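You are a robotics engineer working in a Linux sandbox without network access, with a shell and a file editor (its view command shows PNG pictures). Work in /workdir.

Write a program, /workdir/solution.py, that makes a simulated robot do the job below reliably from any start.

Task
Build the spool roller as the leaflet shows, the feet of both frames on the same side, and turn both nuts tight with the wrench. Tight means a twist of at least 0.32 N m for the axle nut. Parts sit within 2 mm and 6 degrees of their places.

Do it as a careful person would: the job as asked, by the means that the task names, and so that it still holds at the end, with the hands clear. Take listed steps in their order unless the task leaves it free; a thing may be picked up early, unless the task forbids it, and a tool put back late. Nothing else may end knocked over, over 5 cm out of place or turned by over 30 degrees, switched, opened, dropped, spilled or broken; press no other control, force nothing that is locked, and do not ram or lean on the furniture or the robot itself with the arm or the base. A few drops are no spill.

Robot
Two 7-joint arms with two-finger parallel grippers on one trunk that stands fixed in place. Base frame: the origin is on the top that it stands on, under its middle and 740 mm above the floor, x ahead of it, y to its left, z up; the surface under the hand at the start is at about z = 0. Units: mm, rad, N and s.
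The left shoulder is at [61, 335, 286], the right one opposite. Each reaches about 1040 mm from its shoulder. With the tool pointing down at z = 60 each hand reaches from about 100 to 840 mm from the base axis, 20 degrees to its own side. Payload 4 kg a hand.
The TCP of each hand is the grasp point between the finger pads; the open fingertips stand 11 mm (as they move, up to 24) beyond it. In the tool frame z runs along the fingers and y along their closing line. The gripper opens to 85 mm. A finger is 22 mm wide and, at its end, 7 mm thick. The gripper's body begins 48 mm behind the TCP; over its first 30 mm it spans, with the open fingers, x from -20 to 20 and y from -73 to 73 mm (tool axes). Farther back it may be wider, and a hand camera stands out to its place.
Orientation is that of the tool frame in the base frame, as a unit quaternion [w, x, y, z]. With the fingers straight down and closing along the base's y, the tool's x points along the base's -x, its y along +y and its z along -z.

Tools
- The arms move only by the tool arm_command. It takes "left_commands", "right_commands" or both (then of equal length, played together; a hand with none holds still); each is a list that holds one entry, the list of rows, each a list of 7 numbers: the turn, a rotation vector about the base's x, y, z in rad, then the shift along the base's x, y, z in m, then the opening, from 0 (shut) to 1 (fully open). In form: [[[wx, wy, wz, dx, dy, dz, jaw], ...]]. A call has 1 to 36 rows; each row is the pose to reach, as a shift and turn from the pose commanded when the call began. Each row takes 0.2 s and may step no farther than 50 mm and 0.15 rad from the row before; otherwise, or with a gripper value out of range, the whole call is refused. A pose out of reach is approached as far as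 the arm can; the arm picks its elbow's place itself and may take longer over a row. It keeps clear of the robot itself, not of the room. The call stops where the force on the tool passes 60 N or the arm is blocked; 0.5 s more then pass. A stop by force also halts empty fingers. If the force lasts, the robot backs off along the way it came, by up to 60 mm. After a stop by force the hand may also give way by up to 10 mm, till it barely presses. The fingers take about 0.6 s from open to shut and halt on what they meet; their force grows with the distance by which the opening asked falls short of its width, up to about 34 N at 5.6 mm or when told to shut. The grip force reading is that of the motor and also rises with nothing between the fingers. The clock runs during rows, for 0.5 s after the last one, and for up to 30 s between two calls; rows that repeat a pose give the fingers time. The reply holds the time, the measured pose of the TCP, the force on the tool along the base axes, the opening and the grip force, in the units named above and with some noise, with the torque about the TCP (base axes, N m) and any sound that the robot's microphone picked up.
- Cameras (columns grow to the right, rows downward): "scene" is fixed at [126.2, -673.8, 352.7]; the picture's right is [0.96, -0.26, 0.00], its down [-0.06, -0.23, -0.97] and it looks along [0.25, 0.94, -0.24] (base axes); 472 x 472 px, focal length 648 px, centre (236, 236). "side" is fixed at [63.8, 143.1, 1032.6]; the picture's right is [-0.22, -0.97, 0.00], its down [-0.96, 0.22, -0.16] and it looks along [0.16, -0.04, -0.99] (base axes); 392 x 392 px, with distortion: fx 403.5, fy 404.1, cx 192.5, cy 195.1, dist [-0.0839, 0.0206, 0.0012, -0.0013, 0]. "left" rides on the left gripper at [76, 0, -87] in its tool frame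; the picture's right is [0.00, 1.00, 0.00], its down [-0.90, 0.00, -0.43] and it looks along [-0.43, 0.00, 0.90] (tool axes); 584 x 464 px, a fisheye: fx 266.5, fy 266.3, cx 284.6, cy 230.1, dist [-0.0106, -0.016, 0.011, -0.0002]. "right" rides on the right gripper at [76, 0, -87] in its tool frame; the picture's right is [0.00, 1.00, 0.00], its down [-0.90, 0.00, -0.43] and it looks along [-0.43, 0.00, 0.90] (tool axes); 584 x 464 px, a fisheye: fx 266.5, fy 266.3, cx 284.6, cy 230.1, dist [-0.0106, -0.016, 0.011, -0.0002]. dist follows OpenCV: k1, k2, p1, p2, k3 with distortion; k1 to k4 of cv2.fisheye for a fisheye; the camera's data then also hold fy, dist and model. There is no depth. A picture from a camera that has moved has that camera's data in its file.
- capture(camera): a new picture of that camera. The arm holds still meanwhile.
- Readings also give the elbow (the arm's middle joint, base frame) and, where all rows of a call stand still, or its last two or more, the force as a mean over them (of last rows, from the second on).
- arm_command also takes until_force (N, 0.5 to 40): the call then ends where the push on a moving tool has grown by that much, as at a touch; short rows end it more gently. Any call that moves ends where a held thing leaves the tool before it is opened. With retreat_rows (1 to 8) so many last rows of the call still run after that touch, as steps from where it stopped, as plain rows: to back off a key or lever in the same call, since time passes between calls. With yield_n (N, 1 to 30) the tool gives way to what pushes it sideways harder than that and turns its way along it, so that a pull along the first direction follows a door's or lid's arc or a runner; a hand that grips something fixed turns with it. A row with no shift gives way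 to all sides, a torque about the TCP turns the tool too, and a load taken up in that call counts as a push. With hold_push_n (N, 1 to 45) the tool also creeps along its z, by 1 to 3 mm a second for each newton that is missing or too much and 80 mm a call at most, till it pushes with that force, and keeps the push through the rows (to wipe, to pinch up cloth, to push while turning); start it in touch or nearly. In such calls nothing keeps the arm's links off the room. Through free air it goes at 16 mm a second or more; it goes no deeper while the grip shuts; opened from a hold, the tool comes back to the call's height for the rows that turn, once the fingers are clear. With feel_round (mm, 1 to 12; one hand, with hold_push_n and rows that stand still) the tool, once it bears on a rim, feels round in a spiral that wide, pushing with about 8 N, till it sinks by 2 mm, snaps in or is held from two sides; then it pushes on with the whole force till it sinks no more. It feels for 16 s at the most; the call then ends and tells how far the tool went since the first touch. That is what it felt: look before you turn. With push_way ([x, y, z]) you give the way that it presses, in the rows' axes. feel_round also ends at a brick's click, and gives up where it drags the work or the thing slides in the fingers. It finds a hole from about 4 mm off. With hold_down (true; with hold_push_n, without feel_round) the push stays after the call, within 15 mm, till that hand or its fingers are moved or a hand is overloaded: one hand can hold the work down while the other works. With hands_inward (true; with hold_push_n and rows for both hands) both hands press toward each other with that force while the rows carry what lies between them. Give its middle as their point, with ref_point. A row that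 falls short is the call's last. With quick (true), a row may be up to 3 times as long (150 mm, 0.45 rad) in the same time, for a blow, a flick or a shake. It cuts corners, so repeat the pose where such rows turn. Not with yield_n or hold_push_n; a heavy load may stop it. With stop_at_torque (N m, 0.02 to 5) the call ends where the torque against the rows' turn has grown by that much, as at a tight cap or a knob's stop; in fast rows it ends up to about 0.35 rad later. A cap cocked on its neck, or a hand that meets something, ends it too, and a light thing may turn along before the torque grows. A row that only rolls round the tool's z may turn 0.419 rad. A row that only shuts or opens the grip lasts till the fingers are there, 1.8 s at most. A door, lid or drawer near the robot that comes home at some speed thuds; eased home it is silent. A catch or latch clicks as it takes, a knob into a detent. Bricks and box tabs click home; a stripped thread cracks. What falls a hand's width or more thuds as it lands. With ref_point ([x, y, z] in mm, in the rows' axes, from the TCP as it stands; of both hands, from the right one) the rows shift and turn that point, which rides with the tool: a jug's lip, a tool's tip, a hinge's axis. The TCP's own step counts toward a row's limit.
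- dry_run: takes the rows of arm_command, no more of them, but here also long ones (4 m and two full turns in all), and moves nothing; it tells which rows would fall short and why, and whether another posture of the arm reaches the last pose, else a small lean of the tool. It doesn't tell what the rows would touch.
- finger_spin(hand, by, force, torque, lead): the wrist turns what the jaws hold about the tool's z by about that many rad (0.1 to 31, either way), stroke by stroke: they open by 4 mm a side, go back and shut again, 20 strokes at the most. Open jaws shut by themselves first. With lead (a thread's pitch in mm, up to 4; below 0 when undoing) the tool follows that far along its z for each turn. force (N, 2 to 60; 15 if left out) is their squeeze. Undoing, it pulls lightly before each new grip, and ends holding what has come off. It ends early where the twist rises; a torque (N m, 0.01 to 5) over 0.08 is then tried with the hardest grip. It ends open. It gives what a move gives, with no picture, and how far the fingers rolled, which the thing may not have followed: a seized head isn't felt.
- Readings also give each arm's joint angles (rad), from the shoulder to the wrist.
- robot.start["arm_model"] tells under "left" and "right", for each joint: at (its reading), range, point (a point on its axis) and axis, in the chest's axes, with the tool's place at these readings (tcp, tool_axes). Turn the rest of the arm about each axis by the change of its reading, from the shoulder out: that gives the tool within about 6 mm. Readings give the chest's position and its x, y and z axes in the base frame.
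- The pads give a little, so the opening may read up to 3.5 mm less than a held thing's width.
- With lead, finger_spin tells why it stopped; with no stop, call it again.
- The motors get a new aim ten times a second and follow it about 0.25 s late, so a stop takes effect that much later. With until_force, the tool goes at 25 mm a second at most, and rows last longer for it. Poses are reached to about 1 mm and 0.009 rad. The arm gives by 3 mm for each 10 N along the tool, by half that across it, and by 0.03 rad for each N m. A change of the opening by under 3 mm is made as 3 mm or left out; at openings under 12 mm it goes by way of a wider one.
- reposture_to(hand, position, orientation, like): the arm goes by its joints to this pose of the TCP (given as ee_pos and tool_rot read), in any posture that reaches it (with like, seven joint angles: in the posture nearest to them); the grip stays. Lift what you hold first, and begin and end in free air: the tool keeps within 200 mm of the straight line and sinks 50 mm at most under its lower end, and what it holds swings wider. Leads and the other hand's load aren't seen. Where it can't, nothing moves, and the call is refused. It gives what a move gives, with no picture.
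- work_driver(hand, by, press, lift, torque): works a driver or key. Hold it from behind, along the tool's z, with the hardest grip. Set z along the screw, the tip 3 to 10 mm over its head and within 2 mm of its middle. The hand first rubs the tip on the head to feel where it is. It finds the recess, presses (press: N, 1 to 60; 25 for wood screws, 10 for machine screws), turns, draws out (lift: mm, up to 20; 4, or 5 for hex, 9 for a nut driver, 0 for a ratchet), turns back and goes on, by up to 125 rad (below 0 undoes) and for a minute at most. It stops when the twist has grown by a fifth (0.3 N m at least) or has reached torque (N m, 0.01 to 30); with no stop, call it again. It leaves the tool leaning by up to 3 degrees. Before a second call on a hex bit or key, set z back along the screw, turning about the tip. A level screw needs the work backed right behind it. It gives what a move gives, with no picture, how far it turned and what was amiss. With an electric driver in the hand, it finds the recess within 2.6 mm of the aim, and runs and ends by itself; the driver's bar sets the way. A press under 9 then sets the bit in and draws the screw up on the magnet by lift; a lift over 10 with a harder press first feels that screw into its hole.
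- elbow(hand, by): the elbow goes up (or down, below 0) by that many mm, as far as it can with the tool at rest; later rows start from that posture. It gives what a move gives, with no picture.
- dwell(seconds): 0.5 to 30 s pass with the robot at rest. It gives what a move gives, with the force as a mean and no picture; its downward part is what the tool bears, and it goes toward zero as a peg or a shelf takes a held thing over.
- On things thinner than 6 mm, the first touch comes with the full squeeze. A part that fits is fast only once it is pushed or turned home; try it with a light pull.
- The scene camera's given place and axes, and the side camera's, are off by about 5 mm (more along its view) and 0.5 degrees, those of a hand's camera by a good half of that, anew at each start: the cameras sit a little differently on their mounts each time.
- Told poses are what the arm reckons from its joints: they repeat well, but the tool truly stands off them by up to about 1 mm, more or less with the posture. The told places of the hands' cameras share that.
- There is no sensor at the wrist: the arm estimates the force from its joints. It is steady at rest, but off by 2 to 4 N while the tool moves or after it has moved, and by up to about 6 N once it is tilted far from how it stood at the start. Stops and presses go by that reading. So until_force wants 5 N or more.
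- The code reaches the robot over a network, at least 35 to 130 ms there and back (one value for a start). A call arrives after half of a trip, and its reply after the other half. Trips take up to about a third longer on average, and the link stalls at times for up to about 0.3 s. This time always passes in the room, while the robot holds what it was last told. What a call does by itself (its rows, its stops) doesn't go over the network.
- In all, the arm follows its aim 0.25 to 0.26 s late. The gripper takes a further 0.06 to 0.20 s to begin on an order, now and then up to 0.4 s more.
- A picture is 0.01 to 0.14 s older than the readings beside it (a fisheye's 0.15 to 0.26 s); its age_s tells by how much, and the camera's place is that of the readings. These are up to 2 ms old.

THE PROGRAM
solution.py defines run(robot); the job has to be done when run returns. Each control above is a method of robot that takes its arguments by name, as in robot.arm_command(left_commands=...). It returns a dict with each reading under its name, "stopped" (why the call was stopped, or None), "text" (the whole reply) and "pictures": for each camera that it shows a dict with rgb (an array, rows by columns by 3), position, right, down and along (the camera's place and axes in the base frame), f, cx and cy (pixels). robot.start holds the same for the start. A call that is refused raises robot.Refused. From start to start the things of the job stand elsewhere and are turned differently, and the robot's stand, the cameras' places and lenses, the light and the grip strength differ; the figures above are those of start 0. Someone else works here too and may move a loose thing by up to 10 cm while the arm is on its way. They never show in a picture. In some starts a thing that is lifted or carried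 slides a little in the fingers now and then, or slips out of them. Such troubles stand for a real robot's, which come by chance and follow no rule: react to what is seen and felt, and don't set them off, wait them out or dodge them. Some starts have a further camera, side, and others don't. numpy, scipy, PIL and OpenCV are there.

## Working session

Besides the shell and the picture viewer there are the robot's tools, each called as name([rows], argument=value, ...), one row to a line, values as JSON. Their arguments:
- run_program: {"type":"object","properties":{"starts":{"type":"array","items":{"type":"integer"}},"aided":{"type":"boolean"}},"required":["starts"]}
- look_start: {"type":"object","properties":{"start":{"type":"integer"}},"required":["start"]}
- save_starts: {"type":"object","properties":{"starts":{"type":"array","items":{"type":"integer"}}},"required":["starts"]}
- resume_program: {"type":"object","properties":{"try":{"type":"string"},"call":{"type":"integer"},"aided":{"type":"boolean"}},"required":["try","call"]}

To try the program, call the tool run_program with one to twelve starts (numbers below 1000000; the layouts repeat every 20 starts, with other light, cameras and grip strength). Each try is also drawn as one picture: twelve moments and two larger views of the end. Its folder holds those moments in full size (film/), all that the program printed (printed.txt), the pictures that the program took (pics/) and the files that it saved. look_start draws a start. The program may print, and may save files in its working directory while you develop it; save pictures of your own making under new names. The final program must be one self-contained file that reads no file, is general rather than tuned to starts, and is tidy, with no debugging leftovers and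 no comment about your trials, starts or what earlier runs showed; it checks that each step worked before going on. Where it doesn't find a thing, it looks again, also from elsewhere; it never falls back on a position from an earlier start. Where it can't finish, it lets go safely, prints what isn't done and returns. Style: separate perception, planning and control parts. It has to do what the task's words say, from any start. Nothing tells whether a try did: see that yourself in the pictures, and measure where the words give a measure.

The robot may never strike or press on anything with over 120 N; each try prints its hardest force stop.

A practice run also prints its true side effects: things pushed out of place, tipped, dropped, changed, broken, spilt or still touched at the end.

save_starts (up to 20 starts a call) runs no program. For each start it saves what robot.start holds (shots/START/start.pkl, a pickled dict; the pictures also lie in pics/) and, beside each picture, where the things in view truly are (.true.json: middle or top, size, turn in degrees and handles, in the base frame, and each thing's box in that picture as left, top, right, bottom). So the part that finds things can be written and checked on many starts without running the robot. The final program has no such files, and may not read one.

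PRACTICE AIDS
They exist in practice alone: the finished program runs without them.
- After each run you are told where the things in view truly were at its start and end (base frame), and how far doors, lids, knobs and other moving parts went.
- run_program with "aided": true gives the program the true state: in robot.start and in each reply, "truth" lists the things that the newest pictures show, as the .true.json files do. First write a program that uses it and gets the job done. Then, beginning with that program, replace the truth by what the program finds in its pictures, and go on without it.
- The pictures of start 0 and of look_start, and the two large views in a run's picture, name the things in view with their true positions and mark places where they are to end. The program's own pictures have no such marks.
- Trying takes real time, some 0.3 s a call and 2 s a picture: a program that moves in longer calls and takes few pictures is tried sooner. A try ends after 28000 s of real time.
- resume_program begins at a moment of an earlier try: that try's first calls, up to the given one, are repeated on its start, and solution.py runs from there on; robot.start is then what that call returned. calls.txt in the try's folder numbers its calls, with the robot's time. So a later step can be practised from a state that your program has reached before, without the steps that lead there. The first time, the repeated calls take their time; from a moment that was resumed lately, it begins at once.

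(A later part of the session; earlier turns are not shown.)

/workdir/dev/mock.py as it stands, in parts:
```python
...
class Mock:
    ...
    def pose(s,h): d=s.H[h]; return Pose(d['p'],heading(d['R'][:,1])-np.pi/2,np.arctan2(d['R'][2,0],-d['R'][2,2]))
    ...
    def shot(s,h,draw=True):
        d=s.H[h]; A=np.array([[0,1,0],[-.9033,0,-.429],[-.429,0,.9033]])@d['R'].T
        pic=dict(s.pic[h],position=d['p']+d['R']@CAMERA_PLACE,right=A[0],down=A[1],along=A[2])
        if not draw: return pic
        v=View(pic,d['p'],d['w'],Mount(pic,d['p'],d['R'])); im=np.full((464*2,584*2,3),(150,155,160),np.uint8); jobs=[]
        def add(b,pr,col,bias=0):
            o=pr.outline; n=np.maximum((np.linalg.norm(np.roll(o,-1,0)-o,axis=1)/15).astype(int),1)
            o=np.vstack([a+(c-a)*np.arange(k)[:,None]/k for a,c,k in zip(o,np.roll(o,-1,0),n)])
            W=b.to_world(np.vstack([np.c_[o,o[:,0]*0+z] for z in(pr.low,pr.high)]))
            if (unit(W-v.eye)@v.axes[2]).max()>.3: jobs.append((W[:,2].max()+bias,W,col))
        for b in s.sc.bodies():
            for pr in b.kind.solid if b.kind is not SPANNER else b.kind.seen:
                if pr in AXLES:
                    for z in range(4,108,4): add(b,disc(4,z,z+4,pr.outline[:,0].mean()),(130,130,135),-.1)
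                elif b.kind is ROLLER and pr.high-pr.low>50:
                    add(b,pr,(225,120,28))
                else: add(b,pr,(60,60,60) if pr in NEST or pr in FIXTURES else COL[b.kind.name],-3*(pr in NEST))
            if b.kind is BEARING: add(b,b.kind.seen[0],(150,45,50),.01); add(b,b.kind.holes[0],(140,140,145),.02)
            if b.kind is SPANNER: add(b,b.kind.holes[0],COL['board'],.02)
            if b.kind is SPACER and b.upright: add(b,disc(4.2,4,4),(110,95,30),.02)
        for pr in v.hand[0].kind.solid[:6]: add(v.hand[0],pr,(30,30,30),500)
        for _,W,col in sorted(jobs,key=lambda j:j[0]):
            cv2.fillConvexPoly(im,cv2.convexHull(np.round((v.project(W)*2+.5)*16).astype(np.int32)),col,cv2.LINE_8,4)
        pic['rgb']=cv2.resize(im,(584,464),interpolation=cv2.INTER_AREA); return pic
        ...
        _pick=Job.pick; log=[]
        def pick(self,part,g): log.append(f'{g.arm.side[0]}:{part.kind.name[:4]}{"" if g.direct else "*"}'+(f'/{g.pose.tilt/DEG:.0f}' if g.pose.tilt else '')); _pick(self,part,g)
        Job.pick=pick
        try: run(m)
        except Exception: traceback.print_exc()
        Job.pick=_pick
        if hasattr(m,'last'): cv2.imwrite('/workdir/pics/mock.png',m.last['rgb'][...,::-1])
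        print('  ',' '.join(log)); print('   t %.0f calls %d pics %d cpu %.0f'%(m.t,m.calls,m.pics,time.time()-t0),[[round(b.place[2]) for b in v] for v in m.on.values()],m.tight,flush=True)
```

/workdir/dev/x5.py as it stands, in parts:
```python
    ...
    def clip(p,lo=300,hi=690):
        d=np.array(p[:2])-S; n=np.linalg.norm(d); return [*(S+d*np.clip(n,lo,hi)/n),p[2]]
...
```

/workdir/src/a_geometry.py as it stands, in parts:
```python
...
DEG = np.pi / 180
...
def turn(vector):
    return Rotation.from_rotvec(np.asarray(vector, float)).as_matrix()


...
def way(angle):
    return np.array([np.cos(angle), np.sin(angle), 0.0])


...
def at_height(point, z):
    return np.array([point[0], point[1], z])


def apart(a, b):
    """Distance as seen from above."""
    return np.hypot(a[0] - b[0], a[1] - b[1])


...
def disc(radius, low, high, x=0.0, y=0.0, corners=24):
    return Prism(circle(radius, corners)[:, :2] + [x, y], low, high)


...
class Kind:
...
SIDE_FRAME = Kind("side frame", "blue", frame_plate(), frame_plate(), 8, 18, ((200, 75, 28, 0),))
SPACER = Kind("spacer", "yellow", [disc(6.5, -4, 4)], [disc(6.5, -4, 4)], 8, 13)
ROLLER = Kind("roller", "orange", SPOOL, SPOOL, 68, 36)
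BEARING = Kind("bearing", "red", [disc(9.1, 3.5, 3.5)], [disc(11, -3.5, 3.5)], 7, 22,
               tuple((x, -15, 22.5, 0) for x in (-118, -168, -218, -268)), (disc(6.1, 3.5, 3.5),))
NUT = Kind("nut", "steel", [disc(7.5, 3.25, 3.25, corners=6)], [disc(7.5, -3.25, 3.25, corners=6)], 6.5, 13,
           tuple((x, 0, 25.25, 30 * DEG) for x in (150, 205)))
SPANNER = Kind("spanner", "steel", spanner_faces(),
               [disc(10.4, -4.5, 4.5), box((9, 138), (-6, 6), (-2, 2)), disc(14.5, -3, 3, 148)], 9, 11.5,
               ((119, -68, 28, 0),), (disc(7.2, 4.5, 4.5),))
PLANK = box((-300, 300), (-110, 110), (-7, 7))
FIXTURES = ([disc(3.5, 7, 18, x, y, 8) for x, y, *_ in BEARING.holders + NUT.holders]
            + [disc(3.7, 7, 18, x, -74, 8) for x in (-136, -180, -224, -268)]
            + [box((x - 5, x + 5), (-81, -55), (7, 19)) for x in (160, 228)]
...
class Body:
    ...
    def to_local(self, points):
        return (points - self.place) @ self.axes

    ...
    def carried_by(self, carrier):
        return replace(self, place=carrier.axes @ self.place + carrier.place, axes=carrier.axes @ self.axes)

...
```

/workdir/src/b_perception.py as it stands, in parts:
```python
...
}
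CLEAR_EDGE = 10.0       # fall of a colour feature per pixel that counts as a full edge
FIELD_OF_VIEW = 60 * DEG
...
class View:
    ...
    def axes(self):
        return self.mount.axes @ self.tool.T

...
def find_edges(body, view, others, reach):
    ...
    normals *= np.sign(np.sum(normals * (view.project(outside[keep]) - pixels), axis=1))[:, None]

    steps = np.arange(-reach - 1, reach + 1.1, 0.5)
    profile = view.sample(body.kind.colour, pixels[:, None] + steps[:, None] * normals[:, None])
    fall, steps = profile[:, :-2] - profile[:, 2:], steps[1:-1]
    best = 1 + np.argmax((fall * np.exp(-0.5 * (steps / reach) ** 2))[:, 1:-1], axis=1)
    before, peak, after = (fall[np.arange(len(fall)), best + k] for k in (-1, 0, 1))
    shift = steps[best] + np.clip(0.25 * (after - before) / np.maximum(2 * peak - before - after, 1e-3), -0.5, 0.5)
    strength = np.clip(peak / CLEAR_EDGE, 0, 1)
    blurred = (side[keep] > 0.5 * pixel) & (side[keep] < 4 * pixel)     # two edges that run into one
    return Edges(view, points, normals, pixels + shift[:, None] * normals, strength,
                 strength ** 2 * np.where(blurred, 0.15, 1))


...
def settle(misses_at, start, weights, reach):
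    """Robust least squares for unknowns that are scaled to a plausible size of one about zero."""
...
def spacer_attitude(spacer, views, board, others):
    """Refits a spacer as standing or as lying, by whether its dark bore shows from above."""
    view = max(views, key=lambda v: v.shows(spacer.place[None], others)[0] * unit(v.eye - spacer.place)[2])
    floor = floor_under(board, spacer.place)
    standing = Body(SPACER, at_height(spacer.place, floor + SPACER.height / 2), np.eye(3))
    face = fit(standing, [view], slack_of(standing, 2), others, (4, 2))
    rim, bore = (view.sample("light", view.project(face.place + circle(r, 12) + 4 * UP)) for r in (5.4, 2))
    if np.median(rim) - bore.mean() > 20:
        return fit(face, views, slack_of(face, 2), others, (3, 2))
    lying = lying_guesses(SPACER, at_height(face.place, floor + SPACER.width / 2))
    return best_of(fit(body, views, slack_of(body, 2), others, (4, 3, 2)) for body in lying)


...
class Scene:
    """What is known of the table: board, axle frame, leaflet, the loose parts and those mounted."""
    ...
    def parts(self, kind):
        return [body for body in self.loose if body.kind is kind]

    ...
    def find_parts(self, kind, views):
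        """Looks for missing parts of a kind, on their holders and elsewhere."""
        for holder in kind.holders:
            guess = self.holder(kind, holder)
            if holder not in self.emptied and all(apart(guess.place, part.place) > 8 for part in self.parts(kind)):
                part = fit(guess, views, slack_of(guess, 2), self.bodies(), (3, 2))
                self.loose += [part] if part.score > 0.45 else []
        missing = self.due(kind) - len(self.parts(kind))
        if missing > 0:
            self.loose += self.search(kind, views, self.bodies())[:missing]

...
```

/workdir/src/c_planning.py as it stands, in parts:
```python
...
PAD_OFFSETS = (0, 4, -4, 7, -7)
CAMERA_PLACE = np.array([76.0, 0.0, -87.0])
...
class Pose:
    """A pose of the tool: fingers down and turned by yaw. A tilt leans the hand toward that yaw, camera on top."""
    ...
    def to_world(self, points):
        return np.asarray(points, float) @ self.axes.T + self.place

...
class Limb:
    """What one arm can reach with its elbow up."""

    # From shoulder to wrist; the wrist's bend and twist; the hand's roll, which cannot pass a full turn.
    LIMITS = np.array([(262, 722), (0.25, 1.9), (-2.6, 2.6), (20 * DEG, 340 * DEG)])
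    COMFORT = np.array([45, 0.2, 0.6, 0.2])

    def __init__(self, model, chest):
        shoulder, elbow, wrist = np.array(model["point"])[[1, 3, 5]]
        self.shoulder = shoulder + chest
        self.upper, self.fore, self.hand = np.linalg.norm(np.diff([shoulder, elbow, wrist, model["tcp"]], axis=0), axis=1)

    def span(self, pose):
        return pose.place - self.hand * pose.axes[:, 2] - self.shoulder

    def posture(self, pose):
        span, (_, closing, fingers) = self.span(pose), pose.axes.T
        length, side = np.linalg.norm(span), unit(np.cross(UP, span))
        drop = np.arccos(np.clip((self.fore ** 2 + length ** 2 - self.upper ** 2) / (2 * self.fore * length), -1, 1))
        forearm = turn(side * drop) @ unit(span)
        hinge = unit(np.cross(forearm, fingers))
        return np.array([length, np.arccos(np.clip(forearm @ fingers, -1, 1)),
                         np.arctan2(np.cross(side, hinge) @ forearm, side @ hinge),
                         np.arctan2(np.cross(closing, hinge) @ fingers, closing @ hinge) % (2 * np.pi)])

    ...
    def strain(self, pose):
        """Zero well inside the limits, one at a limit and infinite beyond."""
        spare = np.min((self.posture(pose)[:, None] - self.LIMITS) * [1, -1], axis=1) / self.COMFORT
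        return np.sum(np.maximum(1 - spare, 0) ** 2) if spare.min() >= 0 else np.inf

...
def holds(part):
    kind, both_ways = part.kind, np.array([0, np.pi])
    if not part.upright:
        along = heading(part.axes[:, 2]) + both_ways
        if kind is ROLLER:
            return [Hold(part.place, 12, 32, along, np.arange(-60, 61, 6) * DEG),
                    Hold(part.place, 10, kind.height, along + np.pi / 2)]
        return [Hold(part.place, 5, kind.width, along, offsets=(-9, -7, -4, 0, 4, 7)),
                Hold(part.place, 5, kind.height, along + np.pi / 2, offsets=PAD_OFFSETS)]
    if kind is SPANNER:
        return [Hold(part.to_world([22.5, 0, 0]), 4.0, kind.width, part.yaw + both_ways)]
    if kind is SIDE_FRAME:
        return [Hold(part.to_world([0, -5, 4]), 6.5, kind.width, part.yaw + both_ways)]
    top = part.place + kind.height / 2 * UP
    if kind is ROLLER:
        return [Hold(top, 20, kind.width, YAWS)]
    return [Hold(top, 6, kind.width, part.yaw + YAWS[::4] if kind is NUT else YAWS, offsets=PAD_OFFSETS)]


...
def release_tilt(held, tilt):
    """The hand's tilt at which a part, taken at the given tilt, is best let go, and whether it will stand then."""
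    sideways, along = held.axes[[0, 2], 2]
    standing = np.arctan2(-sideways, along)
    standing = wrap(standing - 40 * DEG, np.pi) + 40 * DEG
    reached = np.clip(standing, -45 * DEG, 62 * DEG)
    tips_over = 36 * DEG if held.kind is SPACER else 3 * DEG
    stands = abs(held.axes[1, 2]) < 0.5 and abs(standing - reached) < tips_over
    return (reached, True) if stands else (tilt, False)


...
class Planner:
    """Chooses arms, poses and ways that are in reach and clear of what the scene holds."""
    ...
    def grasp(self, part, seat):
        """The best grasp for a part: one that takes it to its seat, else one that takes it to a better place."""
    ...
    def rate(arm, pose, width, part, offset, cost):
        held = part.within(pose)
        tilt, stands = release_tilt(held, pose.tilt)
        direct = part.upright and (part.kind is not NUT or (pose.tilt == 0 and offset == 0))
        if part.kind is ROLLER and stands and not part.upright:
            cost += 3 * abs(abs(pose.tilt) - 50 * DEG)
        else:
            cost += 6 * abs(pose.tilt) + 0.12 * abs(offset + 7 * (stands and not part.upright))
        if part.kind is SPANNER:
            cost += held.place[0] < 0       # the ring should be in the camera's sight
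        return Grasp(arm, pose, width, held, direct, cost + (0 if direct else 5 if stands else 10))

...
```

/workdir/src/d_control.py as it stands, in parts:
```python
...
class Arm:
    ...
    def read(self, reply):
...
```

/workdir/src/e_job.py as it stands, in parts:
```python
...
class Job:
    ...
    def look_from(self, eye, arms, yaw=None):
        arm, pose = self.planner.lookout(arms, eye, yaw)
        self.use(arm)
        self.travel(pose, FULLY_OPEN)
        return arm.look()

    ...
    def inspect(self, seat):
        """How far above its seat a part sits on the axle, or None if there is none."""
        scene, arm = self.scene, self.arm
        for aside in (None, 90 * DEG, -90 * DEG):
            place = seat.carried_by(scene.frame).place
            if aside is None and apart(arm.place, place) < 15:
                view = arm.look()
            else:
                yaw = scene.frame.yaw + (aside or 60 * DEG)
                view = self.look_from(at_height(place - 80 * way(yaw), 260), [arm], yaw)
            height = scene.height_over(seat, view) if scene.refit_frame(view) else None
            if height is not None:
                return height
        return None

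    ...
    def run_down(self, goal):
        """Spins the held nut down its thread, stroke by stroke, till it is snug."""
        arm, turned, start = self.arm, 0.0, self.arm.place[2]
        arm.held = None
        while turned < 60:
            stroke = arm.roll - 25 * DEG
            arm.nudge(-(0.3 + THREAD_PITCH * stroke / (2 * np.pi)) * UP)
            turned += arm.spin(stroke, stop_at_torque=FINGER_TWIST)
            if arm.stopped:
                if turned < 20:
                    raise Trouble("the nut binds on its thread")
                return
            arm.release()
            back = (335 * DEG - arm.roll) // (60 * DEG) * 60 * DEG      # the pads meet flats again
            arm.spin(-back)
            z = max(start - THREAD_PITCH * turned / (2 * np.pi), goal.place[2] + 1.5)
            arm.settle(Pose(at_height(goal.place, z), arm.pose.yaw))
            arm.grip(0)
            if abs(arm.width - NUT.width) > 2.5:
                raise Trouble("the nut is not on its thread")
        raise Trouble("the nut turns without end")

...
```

View /workdir/pics/m1.png

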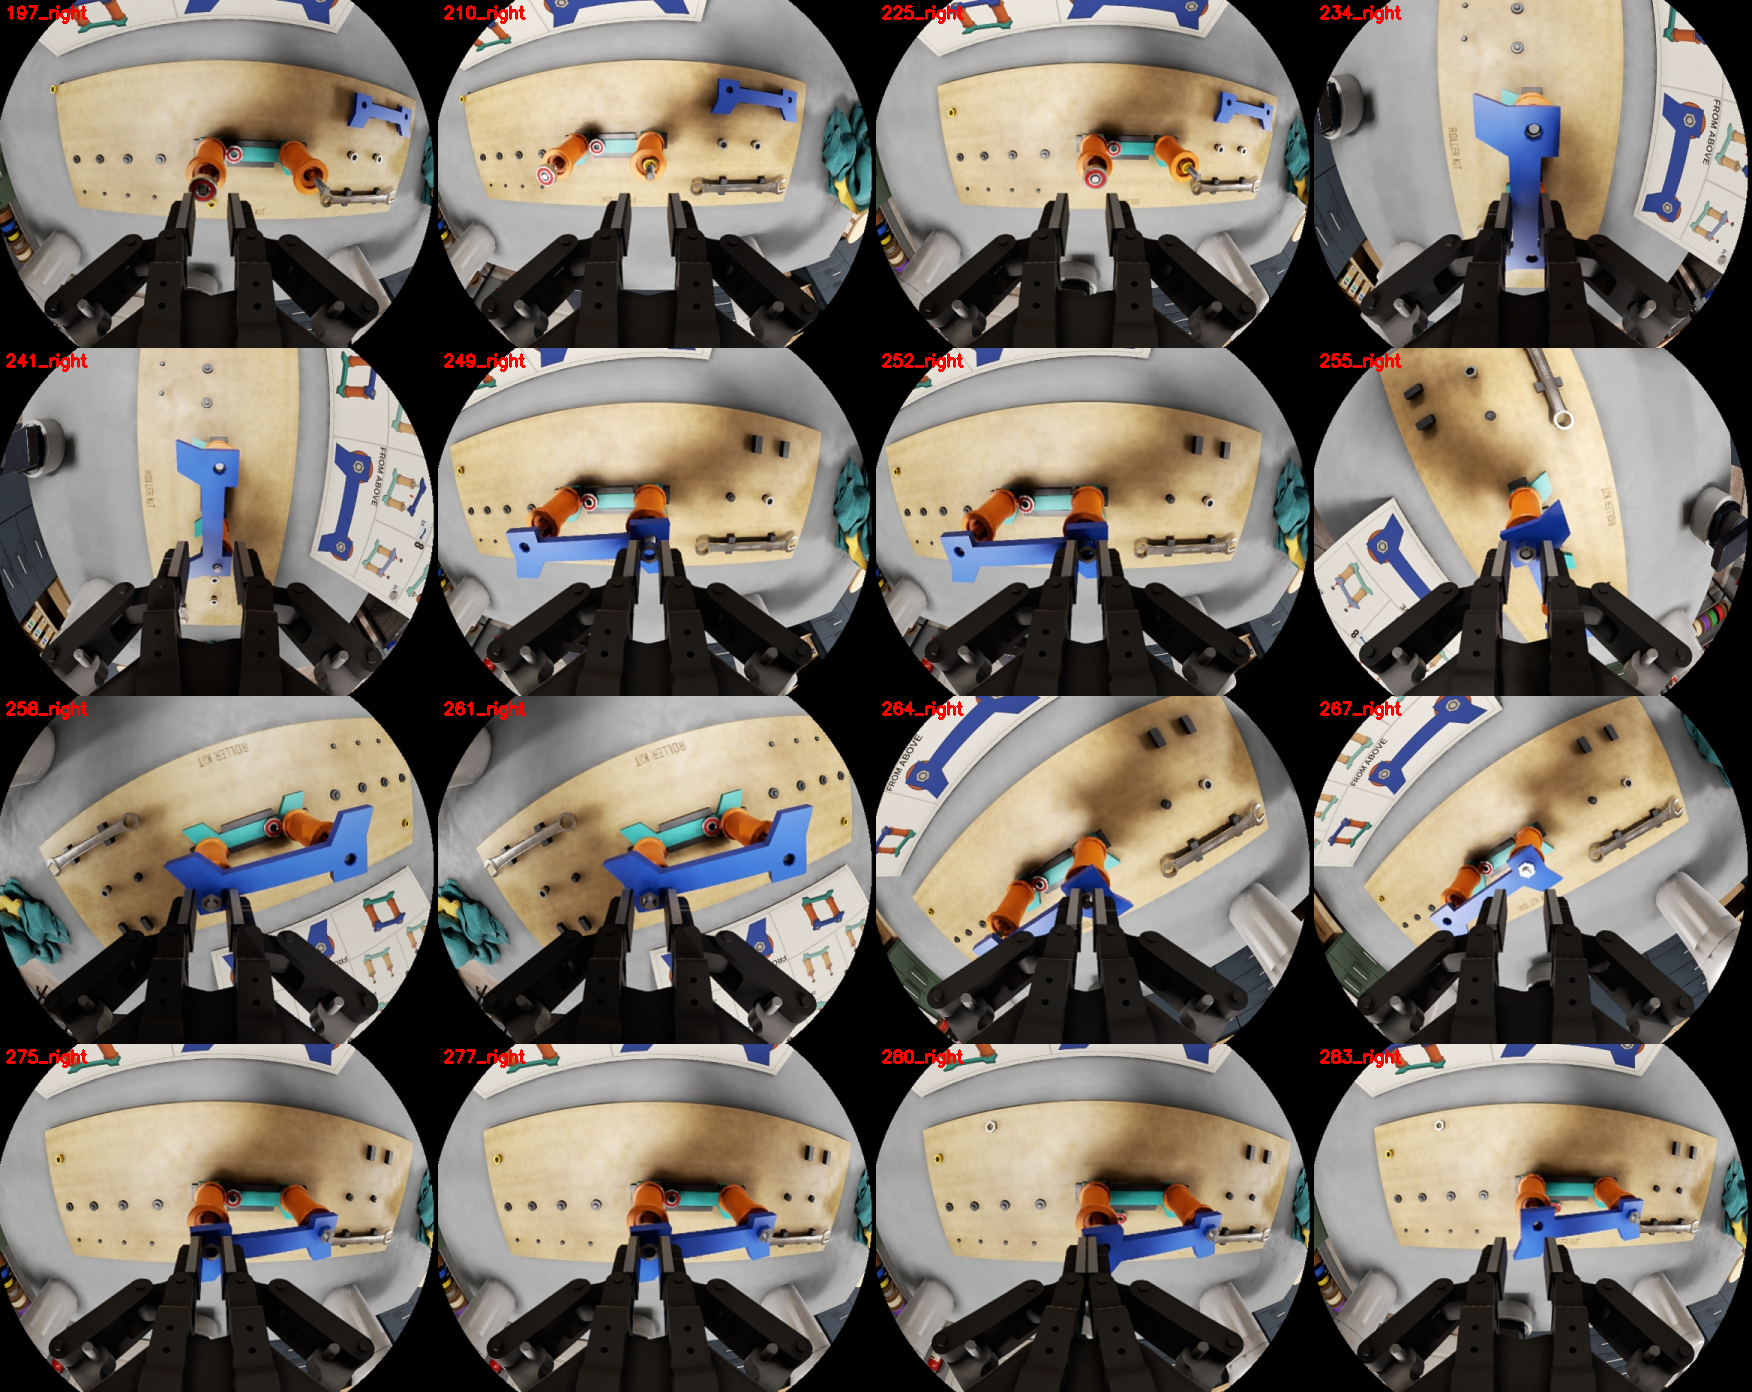

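```bash
cd /workdir && python3 - <<'E'
p='src/a_geometry.py'; s=open(p).read()
s=s.replace('''SPACER = Kind("spacer", "yellow", [disc(6.5, -4, 4)], [disc(6.5, -4, 4)], 8, 13)''','''SPACER = Kind("spacer", "yellow", [disc(6.5, -4, 4)], [disc(6.5, -4, 4)], 8, 13,
              tuple((x, -74.5, 18, 0) for x in (-135.5, -180, -224.5, -269)))''')
s=s.replace('''            + [disc(3.7, 7, 18, x, -74, 8) for x in (-136, -180, -224, -268)]''','''            + [disc(3.5, 7, 15, x, y, 8) for x, y, *_ in SPACER.holders]''')
open(p,'w').write(s)
p='src/b_perception.py'; s=open(p).read()
s=s.replace('''CLEAR_EDGE = 10.0''','''LEAST_LEVEL = {"yellow": 0.0, "red": 30.0}      # what a feature has to reach just inside an edge
CLEAR_EDGE = 10.0''')
s=s.replace('''    strength = np.clip(peak / CLEAR_EDGE, 0, 1)
''','''    level = profile[np.arange(len(fall)), best - 1]
    strength = np.clip(peak / CLEAR_EDGE, 0, 1) * (level > LEAST_LEVEL.get(body.kind.colour, -np.inf))
''')
s=s.replace('''    if np.median(rim) - bore.mean() > 20:
''','''    on_peg = any(apart(board.to_world([x, y, 0]), face.place) < 4 for x, y, *_ in SPACER.holders)
    if on_peg or np.median(rim) - bore.mean() > 20:
''')
s=s.replace('''                self.loose += [part] if part.score > 0.45 else []''','''                self.loose += [part] if part.score > 0.45 and apart(part.place, guess.place) < 4 else []''')
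open(p,'w').write(s)
p='src/c_planning.py'; s=open(p).read()
s=s.replace('''    # From shoulder to wrist; the wrist's bend and twist; the hand's roll, which cannot pass a full turn.
    LIMITS = np.array([(262, 722), (0.25, 1.9), (-2.6, 2.6), (20 * DEG, 340 * DEG)])
    COMFORT = np.array([45, 0.2, 0.6, 0.2])''','''    # From shoulder to wrist; the wrist's bend and twist; the hand's roll; from shoulder to wrist as seen from above.
    LIMITS = np.array([(262, 722), (0.25, 1.9), (-2.6, 2.6), (20 * DEG, 340 * DEG), (240, np.inf)])
    COMFORT = np.array([45, 0.2, 0.6, 0.2, 20])''')
s=s.replace('''closing @ hinge) % (2 * np.pi)])''','''closing @ hinge) % (2 * np.pi),
                         np.hypot(*span[:2])])''')
open(p,'w').write(s)
E
cd dev; (python3 mock.py 0 1 2 3 4 5 6 7 8 9 > /tmp/m1.txt 2>&1 &); timeout 570 python3 mock.py 10 11 12 13 14 15 16 17 18 19 > /tmp/m2.txt 2>&1; cat /tmp/m1.txt /tmp/m2.txt | grep -v "^The spool" | cut -c1-230
```

```text
== layout 0
Traceback (most recent call last):
  File "/workdir/dev/mock.py", line 170, in <module>
    try: run(m)
         ~~~^^^
  File "/workdir/src/e_job.py", line 438, in run
    job.withdraw()
    ~~~~~~~~~~~~^^
  File "/workdir/src/e_job.py", line 425, in withdraw
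    self.lay_down()
    ~~~~~~~~~~~~~^^
  File "/workdir/src/e_job.py", line 196, in lay_down
    self.put(pose, part)
    ~~~~~~~~^^^^^^^^^^^^
  File "/workdir/src/e_job.py", line 201, in put
    self.travel(pose.at(pose.place[2] + LOOK_FLOOR - BOARD_TOP))
    ~~~~~~~~~~~^^^^^^^^^^^^^^^^^^^^^^^^^^^^^^^^^^^^^^^^^^^^^^^^^
  File "/workdir/src/e_job.py", line 32, in travel
    route = self.planner.route(arm, goal, arm.width if opening is None else opening)
  File "/workdir/src/c_planning.py", line 280, in route
    raise Trouble("found no way past the robot's own body")
Trouble: found no way past the robot's own body
Trying again: found no way past the robot's own body.
Not done: found no way past the robot's own body.
   r:spac r:spac r:bear r:bear r:roll r:roll r:bear/-8 r:bear/16 r:spac*
   t 305 calls 199 pics 40 cpu 33 [[26, 34, 65, 96], [26, 34, 65, 96]] {}
== layout 1
Not done: a bearing could not be mounted.
   r:spac r:spac r:bear r:bear
   t 250 calls 169 pics 31 cpu 24 [[26, 34], [26, 34]] {}
== layout 2
Trying again: found no way to take the spacer.
Trying again: found no way to take the spacer.
Trying again: found no way to take the spacer.
Trying again: found no way to take the spacer.
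Trying again: found no way to take the spacer.
Trying again: found no way to take the spacer.
Trying again: found no way to take the spacer.
Not done: a spacer could not be mounted.
   r:spac l:spac l:bear l:bear l:roll l:roll l:bear l:bear/-8
   t 513 calls 317 pics 75 cpu 55 [[26, 34, 65, 96], [26, 34, 65, 96]] {}
== layout 3
Not done: a bearing could not be mounted.
   r:spac r:spac r:bear r:bear
   t 250 calls 171 pics 31 cpu 21 [[26, 34], [26, 34]] {}
== layout 4
Trying again: no spacer was found.
Trying again: no spacer was found.
Trying again: no spacer was found.
Trying again: no spacer was found.
Trying again: no spacer was found.
   r:spac r:spac r:bear r:bear l:roll l:roll l:bear l:bear/-8 l:spac r:spac r:side l:nut l:nut l:span
   t 1500 calls 794 pics 217 cpu 157 [[26, 34, 65, 96, 104, 112, 120], [26, 34, 65, 96, 104, 112, 120]] {0: np.float64(0.6401094720835746), 1: np.float64(0.64)}
== layout 5
Not done: a bearing could not be mounted.
   r:spac r:spac r:bear r:bear
   t 238 calls 163 pics 30 cpu 22 [[26, 34], [26, 34]] {}
== layout 6
Not done: a bearing could not be mounted.
   r:spac r:spac r:bear r:bear
   t 305 calls 200 pics 40 cpu 26 [[26, 34], [26, 34]] {}
== layout 7
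Trying again: the nut turns without end.
Trying again: found no way to take the spanner.
Trying again: found no way to take the spanner.
Trying again: found no way to take the spanner.
Trying again: found no way to take the spanner.
Trying again: found no way to take the spanner.
Trying again: found no way to take the spanner.
Trying again: found no way to take the spanner.
Not done: the nuts could not be tightened.
   r:spac r:spac r:spac r:bear r:bear r:roll*/48 r:roll r:roll r:bear r:bear r:spac/8 r:spac r:side r:nut l:nut
   t 911 calls 563 pics 97 cpu 74 [[26, 34, 65, 96, 104, 112, 120], [26, 34, 65, 96, 104, 112, 123]] {}
== layout 8
Not done: a bearing could not be mounted.
   r:spac r:spac r:bear r:bear
   t 297 calls 211 pics 35 cpu 24 [[26, 34], [26, 34]] {}
== layout 9
== layout 10
   r:spac r:spac r:bear r:bear r:roll r:roll* r:roll*/-30 r:roll r:bear r:bear r:spac r:spac* r:spac r:side r:nut l:nut l:span
   t 755 calls 455 pics 70 cpu 54 [[26, 34, 65, 96, 104, 112, 120], [26, 34, 65, 96, 104, 112, 120]] {0: np.float64(0.6401094720835746), 1: np.float64(0.64)}
== layout 11
Trying again: the nut turns without end.
   r:spac r:spac r:bear r:bear r:roll r:roll* r:roll*/-42 r:roll r:bear r:bear r:spac r:spac r:side/24 r:nut*/8 r:nut r:nut*/16 r:nut r:span
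   t 882 calls 534 pics 72 cpu 60 [[26, 34, 65, 96, 104, 112, 120], [26, 34, 65, 96, 104, 112, 121]] {0: np.float64(0.64), 1: np.float64(0.64)}
== layout 12
   !! reach left [469.15   1.43   0.     0.09 281.78] Pose(place=array([346. , 303.2, 351.5]), yaw=np.float64(0.0), tilt=np.float64(0.0)) t 1
   r:spac r:spac r:bear r:bear r:roll r:roll/-8 r:bear r:bear/8 r:spac r:spac/8 r:side r:nut r:nut r:span
   t 709 calls 474 pics 66 cpu 48 [[26, 34, 65, 96, 104, 112, 120], [26, 34, 65, 96, 104, 112, 120]] {0: np.float64(0.6400056454096313), 1: np.float64(0.64)}
== layout 13
Trying again: the spanner does not go on the nut.
   r:spac r:spac r:bear r:bear r:roll r:roll r:bear r:bear r:spac/-8 r:spac r:side l:nut l:nut l:span/-8 l:span
   t 759 calls 490 pics 69 cpu 53 [[26, 34, 65, 96, 104, 112, 120], [26, 34, 65, 96, 104, 112, 120]] {0: np.float64(0.6400529103883245), 1: np.float64(0.64)}
== layout 14
Trying again: found no way to take the spacer.
Trying again: found no way to take the spacer.
Trying again: found no way to take the spacer.
Trying again: found no way to take the spacer.
Trying again: found no way to take the spacer.
Trying again: found no way to take the spacer.
Trying again: found no way to take the spacer.
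Not done: a spacer could not be mounted.
   r:spac r:spac r:bear r:bear r:roll r:roll r:bear r:bear r:spac/-8
   t 552 calls 334 pics 84 cpu 61 [[26, 34, 65, 96, 104], [26, 34, 65, 96]] {}
== layout 15
Trying again: found no way to take the spacer.
Not done: a bearing could not be mounted.
   r:spac r:spac r:bear r:bear
   t 269 calls 176 pics 34 cpu 26 [[26, 34], [26, 34]] {}
== layout 16
Trying again: the spanner does not go on the nut.
   r:spac r:spac r:bear r:bear l:roll l:roll l:bear/-8 r:bear r:spac/-8 r:spac r:side l:nut l:nut l:span/-8 l:span
   t 793 calls 520 pics 73 cpu 54 [[26, 34, 65, 96, 104, 112, 120], [26, 34, 65, 96, 104, 112, 120]] {0: np.float64(0.6400124023968498), 1: np.float64(0.64)}
== layout 17
   !! reach left [550.83   1.35  -0.     6.19 440.19] Pose(place=array([501.9 , 376.4 , 307.33]), yaw=np.float64(-0.0019979993393257622), tilt=np.float64(-0.001997999339325726)) t 1
   !! reach left [571.1    1.45  -0.     6.19 440.19] Pose(place=array([501.9 , 376.4 , 340.05]), yaw=np.float64(-0.0019979993393257622), tilt=np.float64(-0.001997999339325726)) t 1
   r:spac r:spac r:bear r:bear r:roll r:roll r:bear r:bear r:spac r:spac r:side r:nut r:nut r:span/-8
   t 641 calls 413 pics 60 cpu 45 [[26, 34, 65, 96, 104, 112, 120], [26, 34, 65, 96, 104, 112, 120]] {0: np.float64(0.6400746163017449), 1: np.float64(0.6402109036587494)}
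== layout 18
Not done: a bearing could not be mounted.
   r:spac r:spac r:bear
   t 187 calls 128 pics 26 cpu 18 [[26, 34], [26]] {}
== layout 19
Trying again: found no way to take the spacer.
Trying again: found no way to take the spacer.
Trying again: found no way to take the spacer.
Trying again: found no way to take the spacer.
Trying again: found no way to take the spacer.
Trying again: found no way to take the spacer.
Trying again: found no way to take the spacer.
Not done: a spacer could not be mounted.
   r:spac r:spac r:bear r:bear r:roll r:roll r:bear r:bear
   t 469 calls 302 pics 66 cpu 50 [[26, 34, 65, 96], [26, 34, 65, 96]] {}
```

```bash
cd /workdir && cat > dev/t_plan.py <<'E'
from mock import *
import mock
for n in [int(a) for a in sys.argv[1:]] or range(20):
    m=Mock(n); job=Job(m); sc=job.scene; sc.__dict__.update(m.sc.__dict__); sc.leaflet=replace(sc.leaflet,half_width=255); P=job.planner
    for a in job.arms: a.calibrated=True; a.roll=np.pi; a.resting=a.side=='left'
    out=[]
    for part in list(sc.loose):
        z={SPACER:26,BEARING:33.5,ROLLER:65,SIDE_FRAME:112,NUT:119.25,SPANNER:121.5}[part.kind]
        seat=sc.seat(part.kind,z,0 if part.kind is SIDE_FRAME else 50).carried_by(sc.frame)
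        try:
            g=P.grasp(part,seat); s=f'{g.arm.side[0]}{part.kind.name[:4]}{"" if g.direct else "*"}'+(f'/{g.pose.tilt/DEG:.0f}' if g.pose.tilt else '')+f' {g.cost:.1f}'
            if g.cost>2.2 or g.pose.tilt: out.append(s)
        except Trouble as t: out.append(f'FAIL {part.kind.name} {part.place} {part.upright} {part.axes[:,2]} board {sc.board.to_local(part.place)}')
    print(n,' | '.join(out),flush=True)
E
cd dev; python3 t_plan.py
```

```text
0 rbear/8 0.9 | rbear/16 1.7 | FAIL spacer [191.  289.    6.5] False [-1.  0.  0.] board [-179.  -114.    -0.5] | rspac* 11.0
1 rspan/-8 1.7 | rspac* 8.5 | rspac/8 1.2
2 lnut 2.3 | rspan/-24 2.6 | rspac* 5.7
3 rroll* 10.1 | rspac/16 4.8
4 lnut 2.3 | rspan/-24 2.6
5 rspan/-8 1.4 | rroll* 10.5
6 rside/-8 1.4 | lspan 2.9 | rspac/-8 1.1
7 rspac/8 1.4 | rroll*/48 5.6 | rspac/-8 2.2
8 rspac/8 2.3 | rspac/8 2.9 | lroll*/-36 7.4
9 lnut 2.3 | rspan/-24 2.6 | rspac* 7.2
10 rspan/-16 2.0 | rspac* 5.2 | rroll* 10.5
11 rnut*/16 7.1 | rside/24 2.7 | rroll* 10.5
12 rbear/8 0.9 | rspac/8 1.2 | rroll/8 0.9
13 rspan/-16 2.3
14 lnut 2.3 | rspan/-24 2.6 | rspac/-8 1.3
15 rnut*/8 6.3 | rnut*/16 7.1 | rside/24 2.7 | rspac* 7.1
16 rspan/-16 2.3 | rspac/-8 1.1 | rspac/-8 1.3
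17 rspan/-8 1.4
18 rspan/-8 1.4
19 rspan/-8 1.4 | rspac* 6.0
```

```bash
cd /workdir && python3 - <<'E'
p='src/c_planning.py'; s=open(p).read()
s=s.replace("offsets=(-9, -7, -4, 0, 4, 7)),","offsets=(*PAD_OFFSETS, 9, -9)),")
s=s.replace("""    tips_over = 36 * DEG if held.kind is SPACER else 3 * DEG
""","""    low_corner = held.kind is SPACER and held.place[0] < 1       # there it nearly touches the board when let go
    tips_over = (36 if low_corner else 3) * DEG
""")
s=s.replace("""            cost += held.place[0] < 0       # the ring should be in the camera's sight
""","""            cost += 25 * abs(pose.tilt) + (held.place[0] < 0)       # best with the ring on the camera's side
""")
open(p,'w').write(s)
p='dev/mock.py'; s=open(p).read()
s=s.replace("jobs.append((W[:,2].max()+bias,W,col))","jobs.append((W[:,2].max()+bias-100*(pr is PLANK),W,col))")
s=s.replace("add(v.hand[0],pr,(30,30,30),500)","add(v.hand[0],pr,(30,30,30),-17 if pr.high>15 else 0)")
s=s.replace("        Job.pick=pick\n","""        Job.pick=pick
        if 'hooked' not in S:
            hooked=1; _g=Planner.grasp; _h=Scene.height_over; _i=Scene.in_hand
            def g_(self,part,seat):
                try: return _g(self,part,seat)
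                except Trouble: print('   fail',part.kind.name,part.place,part.axes[:,2],min(m.sc.parts(part.kind),key=lambda o:apart(o.place,part.place)).place); raise SystemExit
            def h_(self,seat,view): h=_h(self,seat,view); log.append('h-' if h is None else 'h%.1f'%h); return h
            def i_(self,held,view):
                r=_i(self,held,view); t=[d['held'][1] for d in m.H.values() if d['held']][0]; log.append('i%.1f>%.1f'%(np.linalg.norm((held.place-t.place)[:2]),np.linalg.norm((r.place-t.place)[:2]))); return r
            Planner.grasp=g_; Scene.height_over=h_; Scene.in_hand=i_
""").replace("        except Exception: traceback.print_exc()","        except SystemExit: pass\n        except Exception: traceback.print_exc()")
open(p,'w').write(s)
E
cd dev; (python3 mock.py 0 1 2 7 > /tmp/m1.txt 2>&1 &); timeout 570 python3 mock.py 14 18 19 13 11 > /tmp/m2.txt 2>&1; cat /tmp/m1.txt /tmp/m2.txt | grep -v "^The spool" | cut -c1-430
```

```text
== layout 0
Traceback (most recent call last):
  File "/workdir/dev/mock.py", line 179, in <module>
    try: run(m)
         ~~~^^^
  File "/workdir/src/e_job.py", line 438, in run
    job.withdraw()
    ~~~~~~~~~~~~^^
  File "/workdir/src/e_job.py", line 425, in withdraw
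    self.lay_down()
    ~~~~~~~~~~~~~^^
  File "/workdir/src/e_job.py", line 196, in lay_down
    self.put(pose, part)
    ~~~~~~~~^^^^^^^^^^^^
  File "/workdir/src/e_job.py", line 201, in put
    self.travel(pose.at(pose.place[2] + LOOK_FLOOR - BOARD_TOP))
    ~~~~~~~~~~~^^^^^^^^^^^^^^^^^^^^^^^^^^^^^^^^^^^^^^^^^^^^^^^^^
  File "/workdir/src/e_job.py", line 32, in travel
    route = self.planner.route(arm, goal, arm.width if opening is None else opening)
  File "/workdir/src/c_planning.py", line 281, in route
    raise Trouble("found no way past the robot's own body")
Trouble: found no way past the robot's own body
Trying again: found no way past the robot's own body.
Not done: found no way past the robot's own body.
   r:spac i0.4>0.1 h0.1 r:spac i0.1>0.2 h-0.1 r:bear i0.1>0.2 h91.4 h2.0 r:bear i0.0>0.2 h91.4 h2.3 r:roll i0.2>0.2 h0.6 r:roll i0.2>0.1 h0.6 r:bear/-8 i0.1>0.2 h28.7 h0.1 r:bear/16 i0.1>0.2 h29.4 h0.2 r:spac* r:spac*
   t 328 calls 211 pics 41 cpu 38 [[26, 34, 65, 96], [26, 34, 65, 96]] {}
== layout 1
   r:spac i0.4>0.2 h0.4 r:spac* r:spac* r:spac i0.3>0.1 h0.4 r:bear i0.0>0.2 h91.5 h2.2 r:bear i0.1>0.3 h91.7 h6.6 h2.3 r:roll i0.1>0.2 h0.4 r:roll i0.0>0.0 h0.4 r:bear i0.0>0.2 h28.9 h0.2 r:bear i0.0>0.3 h28.6 h0.4 r:spac i0.0>0.2 h0.2 r:spac/8 i0.3>0.3 h0.2 r:side i0.1>0.1 h0.6 r:nut i0.3>0.4 h1.0 l:nut i0.1>0.4 h0.5 l:span i0.0>0.4 i0.4>0.4
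   t 736 calls 457 pics 70 cpu 60 [[26, 34, 65, 96, 104, 112, 120], [26, 34, 65, 96, 104, 112, 120]] {0: np.float64(0.6401094720835746), 1: np.float64(0.64)}
== layout 2
Traceback (most recent call last):
  File "/workdir/dev/mock.py", line 179, in <module>
    try: run(m)
         ~~~^^^
  File "/workdir/src/e_job.py", line 438, in run
    job.withdraw()
    ~~~~~~~~~~~~^^
  File "/workdir/src/e_job.py", line 425, in withdraw
    self.lay_down()
    ~~~~~~~~~~~~~^^
  File "/workdir/src/e_job.py", line 196, in lay_down
    self.put(pose, part)
    ~~~~~~~~^^^^^^^^^^^^
  File "/workdir/src/e_job.py", line 201, in put
    self.travel(pose.at(pose.place[2] + LOOK_FLOOR - BOARD_TOP))
    ~~~~~~~~~~~^^^^^^^^^^^^^^^^^^^^^^^^^^^^^^^^^^^^^^^^^^^^^^^^^
  File "/workdir/src/e_job.py", line 32, in travel
    route = self.planner.route(arm, goal, arm.width if opening is None else opening)
  File "/workdir/src/c_planning.py", line 281, in route
    raise Trouble("found no way past the robot's own body")
Trouble: found no way past the robot's own body
Trying again: found no way past the robot's own body.
Not done: found no way past the robot's own body.
   r:spac i0.2>0.0 h0.3 r:spac i0.0>0.1 h-0.1 r:bear i0.1>0.1 h91.3 h6.7 h2.1 r:bear i0.0>0.0 h91.5 h7.0 h6.7 h6.7 h6.6 h2.3 r:roll i0.2>0.1 h0.6 r:roll i0.3>0.3 h-0.1 r:bear i0.0>0.0 h28.7 h-0.1 r:bear i0.1>0.0 h28.7 h-0.0 l:spac i0.1>0.1 h0.1 l:spac*
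   t 423 calls 278 pics 56 cpu 46 [[26, 34, 65, 96, 104], [26, 34, 65, 96]] {}
== layout 7
== layout 14
Not done: a bearing could not be mounted.
   r:spac i0.1>0.1 h0.0 r:spac i0.3>0.3 h-0.0 r:bear i0.1>0.3 h91.4 h6.8 h6.4 h6.5 h2.2 r:bear i0.1>0.2 h91.4 h6.7 h6.9 h6.7 h11.6 h6.8 h6.6
   t 275 calls 194 pics 33 cpu 25 [[26, 34], [26, 34]] {}
== layout 18
   r:spac i0.4>0.4 h-0.0 r:spac i0.0>0.1 h0.1 r:bear i0.2>0.3 h91.5 h2.4 r:bear i0.2>0.2 h91.4 h2.4 r:roll i0.1>0.2 h0.6 r:roll i0.3>0.1 h0.8 r:bear i0.3>0.2 h28.9 h0.1 r:bear i0.1>0.2 h29.0 h-0.2 r:spac i0.2>0.1 h0.3 r:spac i0.7>0.2 h0.3 r:side i0.2>0.1 h0.8 r:nut i0.2>0.3 h1.3 r:nut i0.2>0.2 h1.1 r:span i0.0>0.2 i0.2>0.2
   t 630 calls 407 pics 59 cpu 51 [[26, 34, 65, 96, 104, 112, 120], [26, 34, 65, 96, 104, 112, 120]] {0: np.float64(0.6400056454096313), 1: np.float64(0.6401094720835746)}
== layout 19
Trying again: the nut turns without end.
   r:spac i0.3>0.1 h0.1 r:spac i0.4>0.2 h0.1 r:bear i0.3>0.2 h91.3 h2.1 r:bear i0.0>0.3 h91.5 h2.2 r:roll i0.3>0.3 h0.4 r:roll i0.2>0.1 h0.5 r:bear i0.1>0.1 h28.8 h0.2 r:bear i0.2>0.1 h28.8 h-0.3 r:spac* r:spac i0.1>0.1 h0.2 r:spac i0.6>0.0 h0.1 r:side i0.3>0.1 h0.6 r:nut i0.1>0.3 h1.5 r:nut i0.6>0.3 h2.6 r:span i0.2>0.1 i0.1>0.1
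   t 705 calls 441 pics 60 cpu 53 [[26, 34, 65, 96, 104, 112, 120], [26, 34, 65, 96, 104, 112, 122]] {0: np.float64(0.6400056454096313), 1: np.float64(0.6401094720835746)}
== layout 13
Trying again: the nut turns without end.
   r:spac i0.4>0.3 h-0.1 r:spac i0.2>0.3 h0.5 r:bear i0.0>0.3 h91.7 h2.2 r:bear i0.2>0.1 h91.7 h2.4 r:roll i0.2>0.0 h0.1 r:roll i0.2>0.2 h0.2 r:bear i0.0>0.3 h28.8 h0.2 r:bear i0.3>0.2 h28.9 h-0.1 r:spac/-8 i0.3>0.3 h0.4 r:spac i0.3>0.2 h0.3 r:side i0.2>0.2 h0.4 l:nut i0.0>0.0 h-0.1 l:nut i0.2>0.4 h3.4 l:span i0.1>0.2 i0.2>0.2
   t 761 calls 474 pics 67 cpu 54 [[26, 34, 65, 96, 104, 112, 120], [26, 34, 65, 96, 104, 112, 123]] {0: np.float64(0.6401094720835746), 1: np.float64(0.64)}
== layout 11
Not done: a bearing could not be mounted.
   r:spac i0.2>0.2 h0.0 r:spac i0.1>0.1 h-0.1 r:bear i0.2>0.2 h91.5 h6.6 h6.6 h6.9 h6.5 h6.6 h6.2
   t 204 calls 136 pics 26 cpu 19 [[26, 34], [26]] {}
```

```bash
cd /workdir && python3 - <<'E'
p='src/c_planning.py'; s=open(p).read()
s=s.replace('''    # From shoulder to wrist; the wrist's bend and twist; the hand's roll; from shoulder to wrist as seen from above.
    LIMITS = np.array([(262, 722), (0.25, 1.9), (-2.6, 2.6), (20 * DEG, 340 * DEG), (240, np.inf)])
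    COMFORT = np.array([45, 0.2, 0.6, 0.2, 20])''','''    # Least and greatest value, and the distance from them at which the strain begins.
    LIMITS = np.array([(262, 722, 45),                  # from the shoulder to the wrist
                       (0.25, 1.9, 0.2),                # the wrist's bend
                       (-2.6, 2.6, 0.6),                # the forearm's twist
                       (20 * DEG, 340 * DEG, 0.2),      # the hand's roll
                       (240, np.inf, 20),               # from the shoulder to the wrist, seen from above
                       (55, np.inf, 50)])               # how far the wrist is ahead of the shoulder''')
s=s.replace('''                         np.hypot(*span[:2])])''','''                         np.hypot(*span[:2]), span[0]])''')
s=s.replace("spare = np.min((self.posture(pose)[:, None] - self.LIMITS) * [1, -1], axis=1) / self.COMFORT","spare = np.min((self.posture(pose)[:, None] - self.LIMITS[:, :2]) * [1, -1], axis=1) / self.LIMITS[:, 2]")
open(p,'w').write(s)
p='src/e_job.py'; s=open(p).read()
s=s.replace("if aside is None and apart(arm.place, place) < 15:","if aside is None and apart(arm.place, place) < 15 and apart(arm.pose.to_world(CAMERA_PLACE), place) > 60:")
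s=s.replace('''                yaw = scene.frame.yaw + (aside or 60 * DEG)
                view = self.look_from(at_height(place - 80 * way(yaw), 260), [arm], yaw)
''','''                yaw = arm.pose.yaw + (aside or 0)
                view = self.look_from(at_height(place - 95 * way(yaw), 252), [arm], yaw)
''')
s=s.replace("for aside in (None, 90 * DEG, -90 * DEG):","for aside in (None, 70 * DEG, 70 * DEG):")
s=s.replace('''        arm, turned, start = self.arm, 0.0, self.arm.place[2]
        arm.held = None
''','''        arm, turned, start = self.arm, 0.0, self.arm.place[2]
        axle, arm.held = goal.to_world(arm.held.place), None
''').replace("arm.settle(Pose(at_height(goal.place, z), arm.pose.yaw))","arm.settle(Pose(at_height(axle, z), arm.pose.yaw))")
open(p,'w').write(s)
E
cd dev; (python3 mock.py 0 2 3 4 5 6 > /tmp/m1.txt 2>&1 &); timeout 570 python3 mock.py 14 11 8 9 15 7 > /tmp/m2.txt 2>&1; sleep 20; cat /tmp/m1.txt /tmp/m2.txt | grep -v "^The spool" | sed -E 's/ i[0-9.]+>[0-9.]+//g; s/\{0.*//' | cut -c1-330
```

```text
Still running in the background as job /tmp/bash_jobs.1000/73d3d605bc82 (pid 3162).
```

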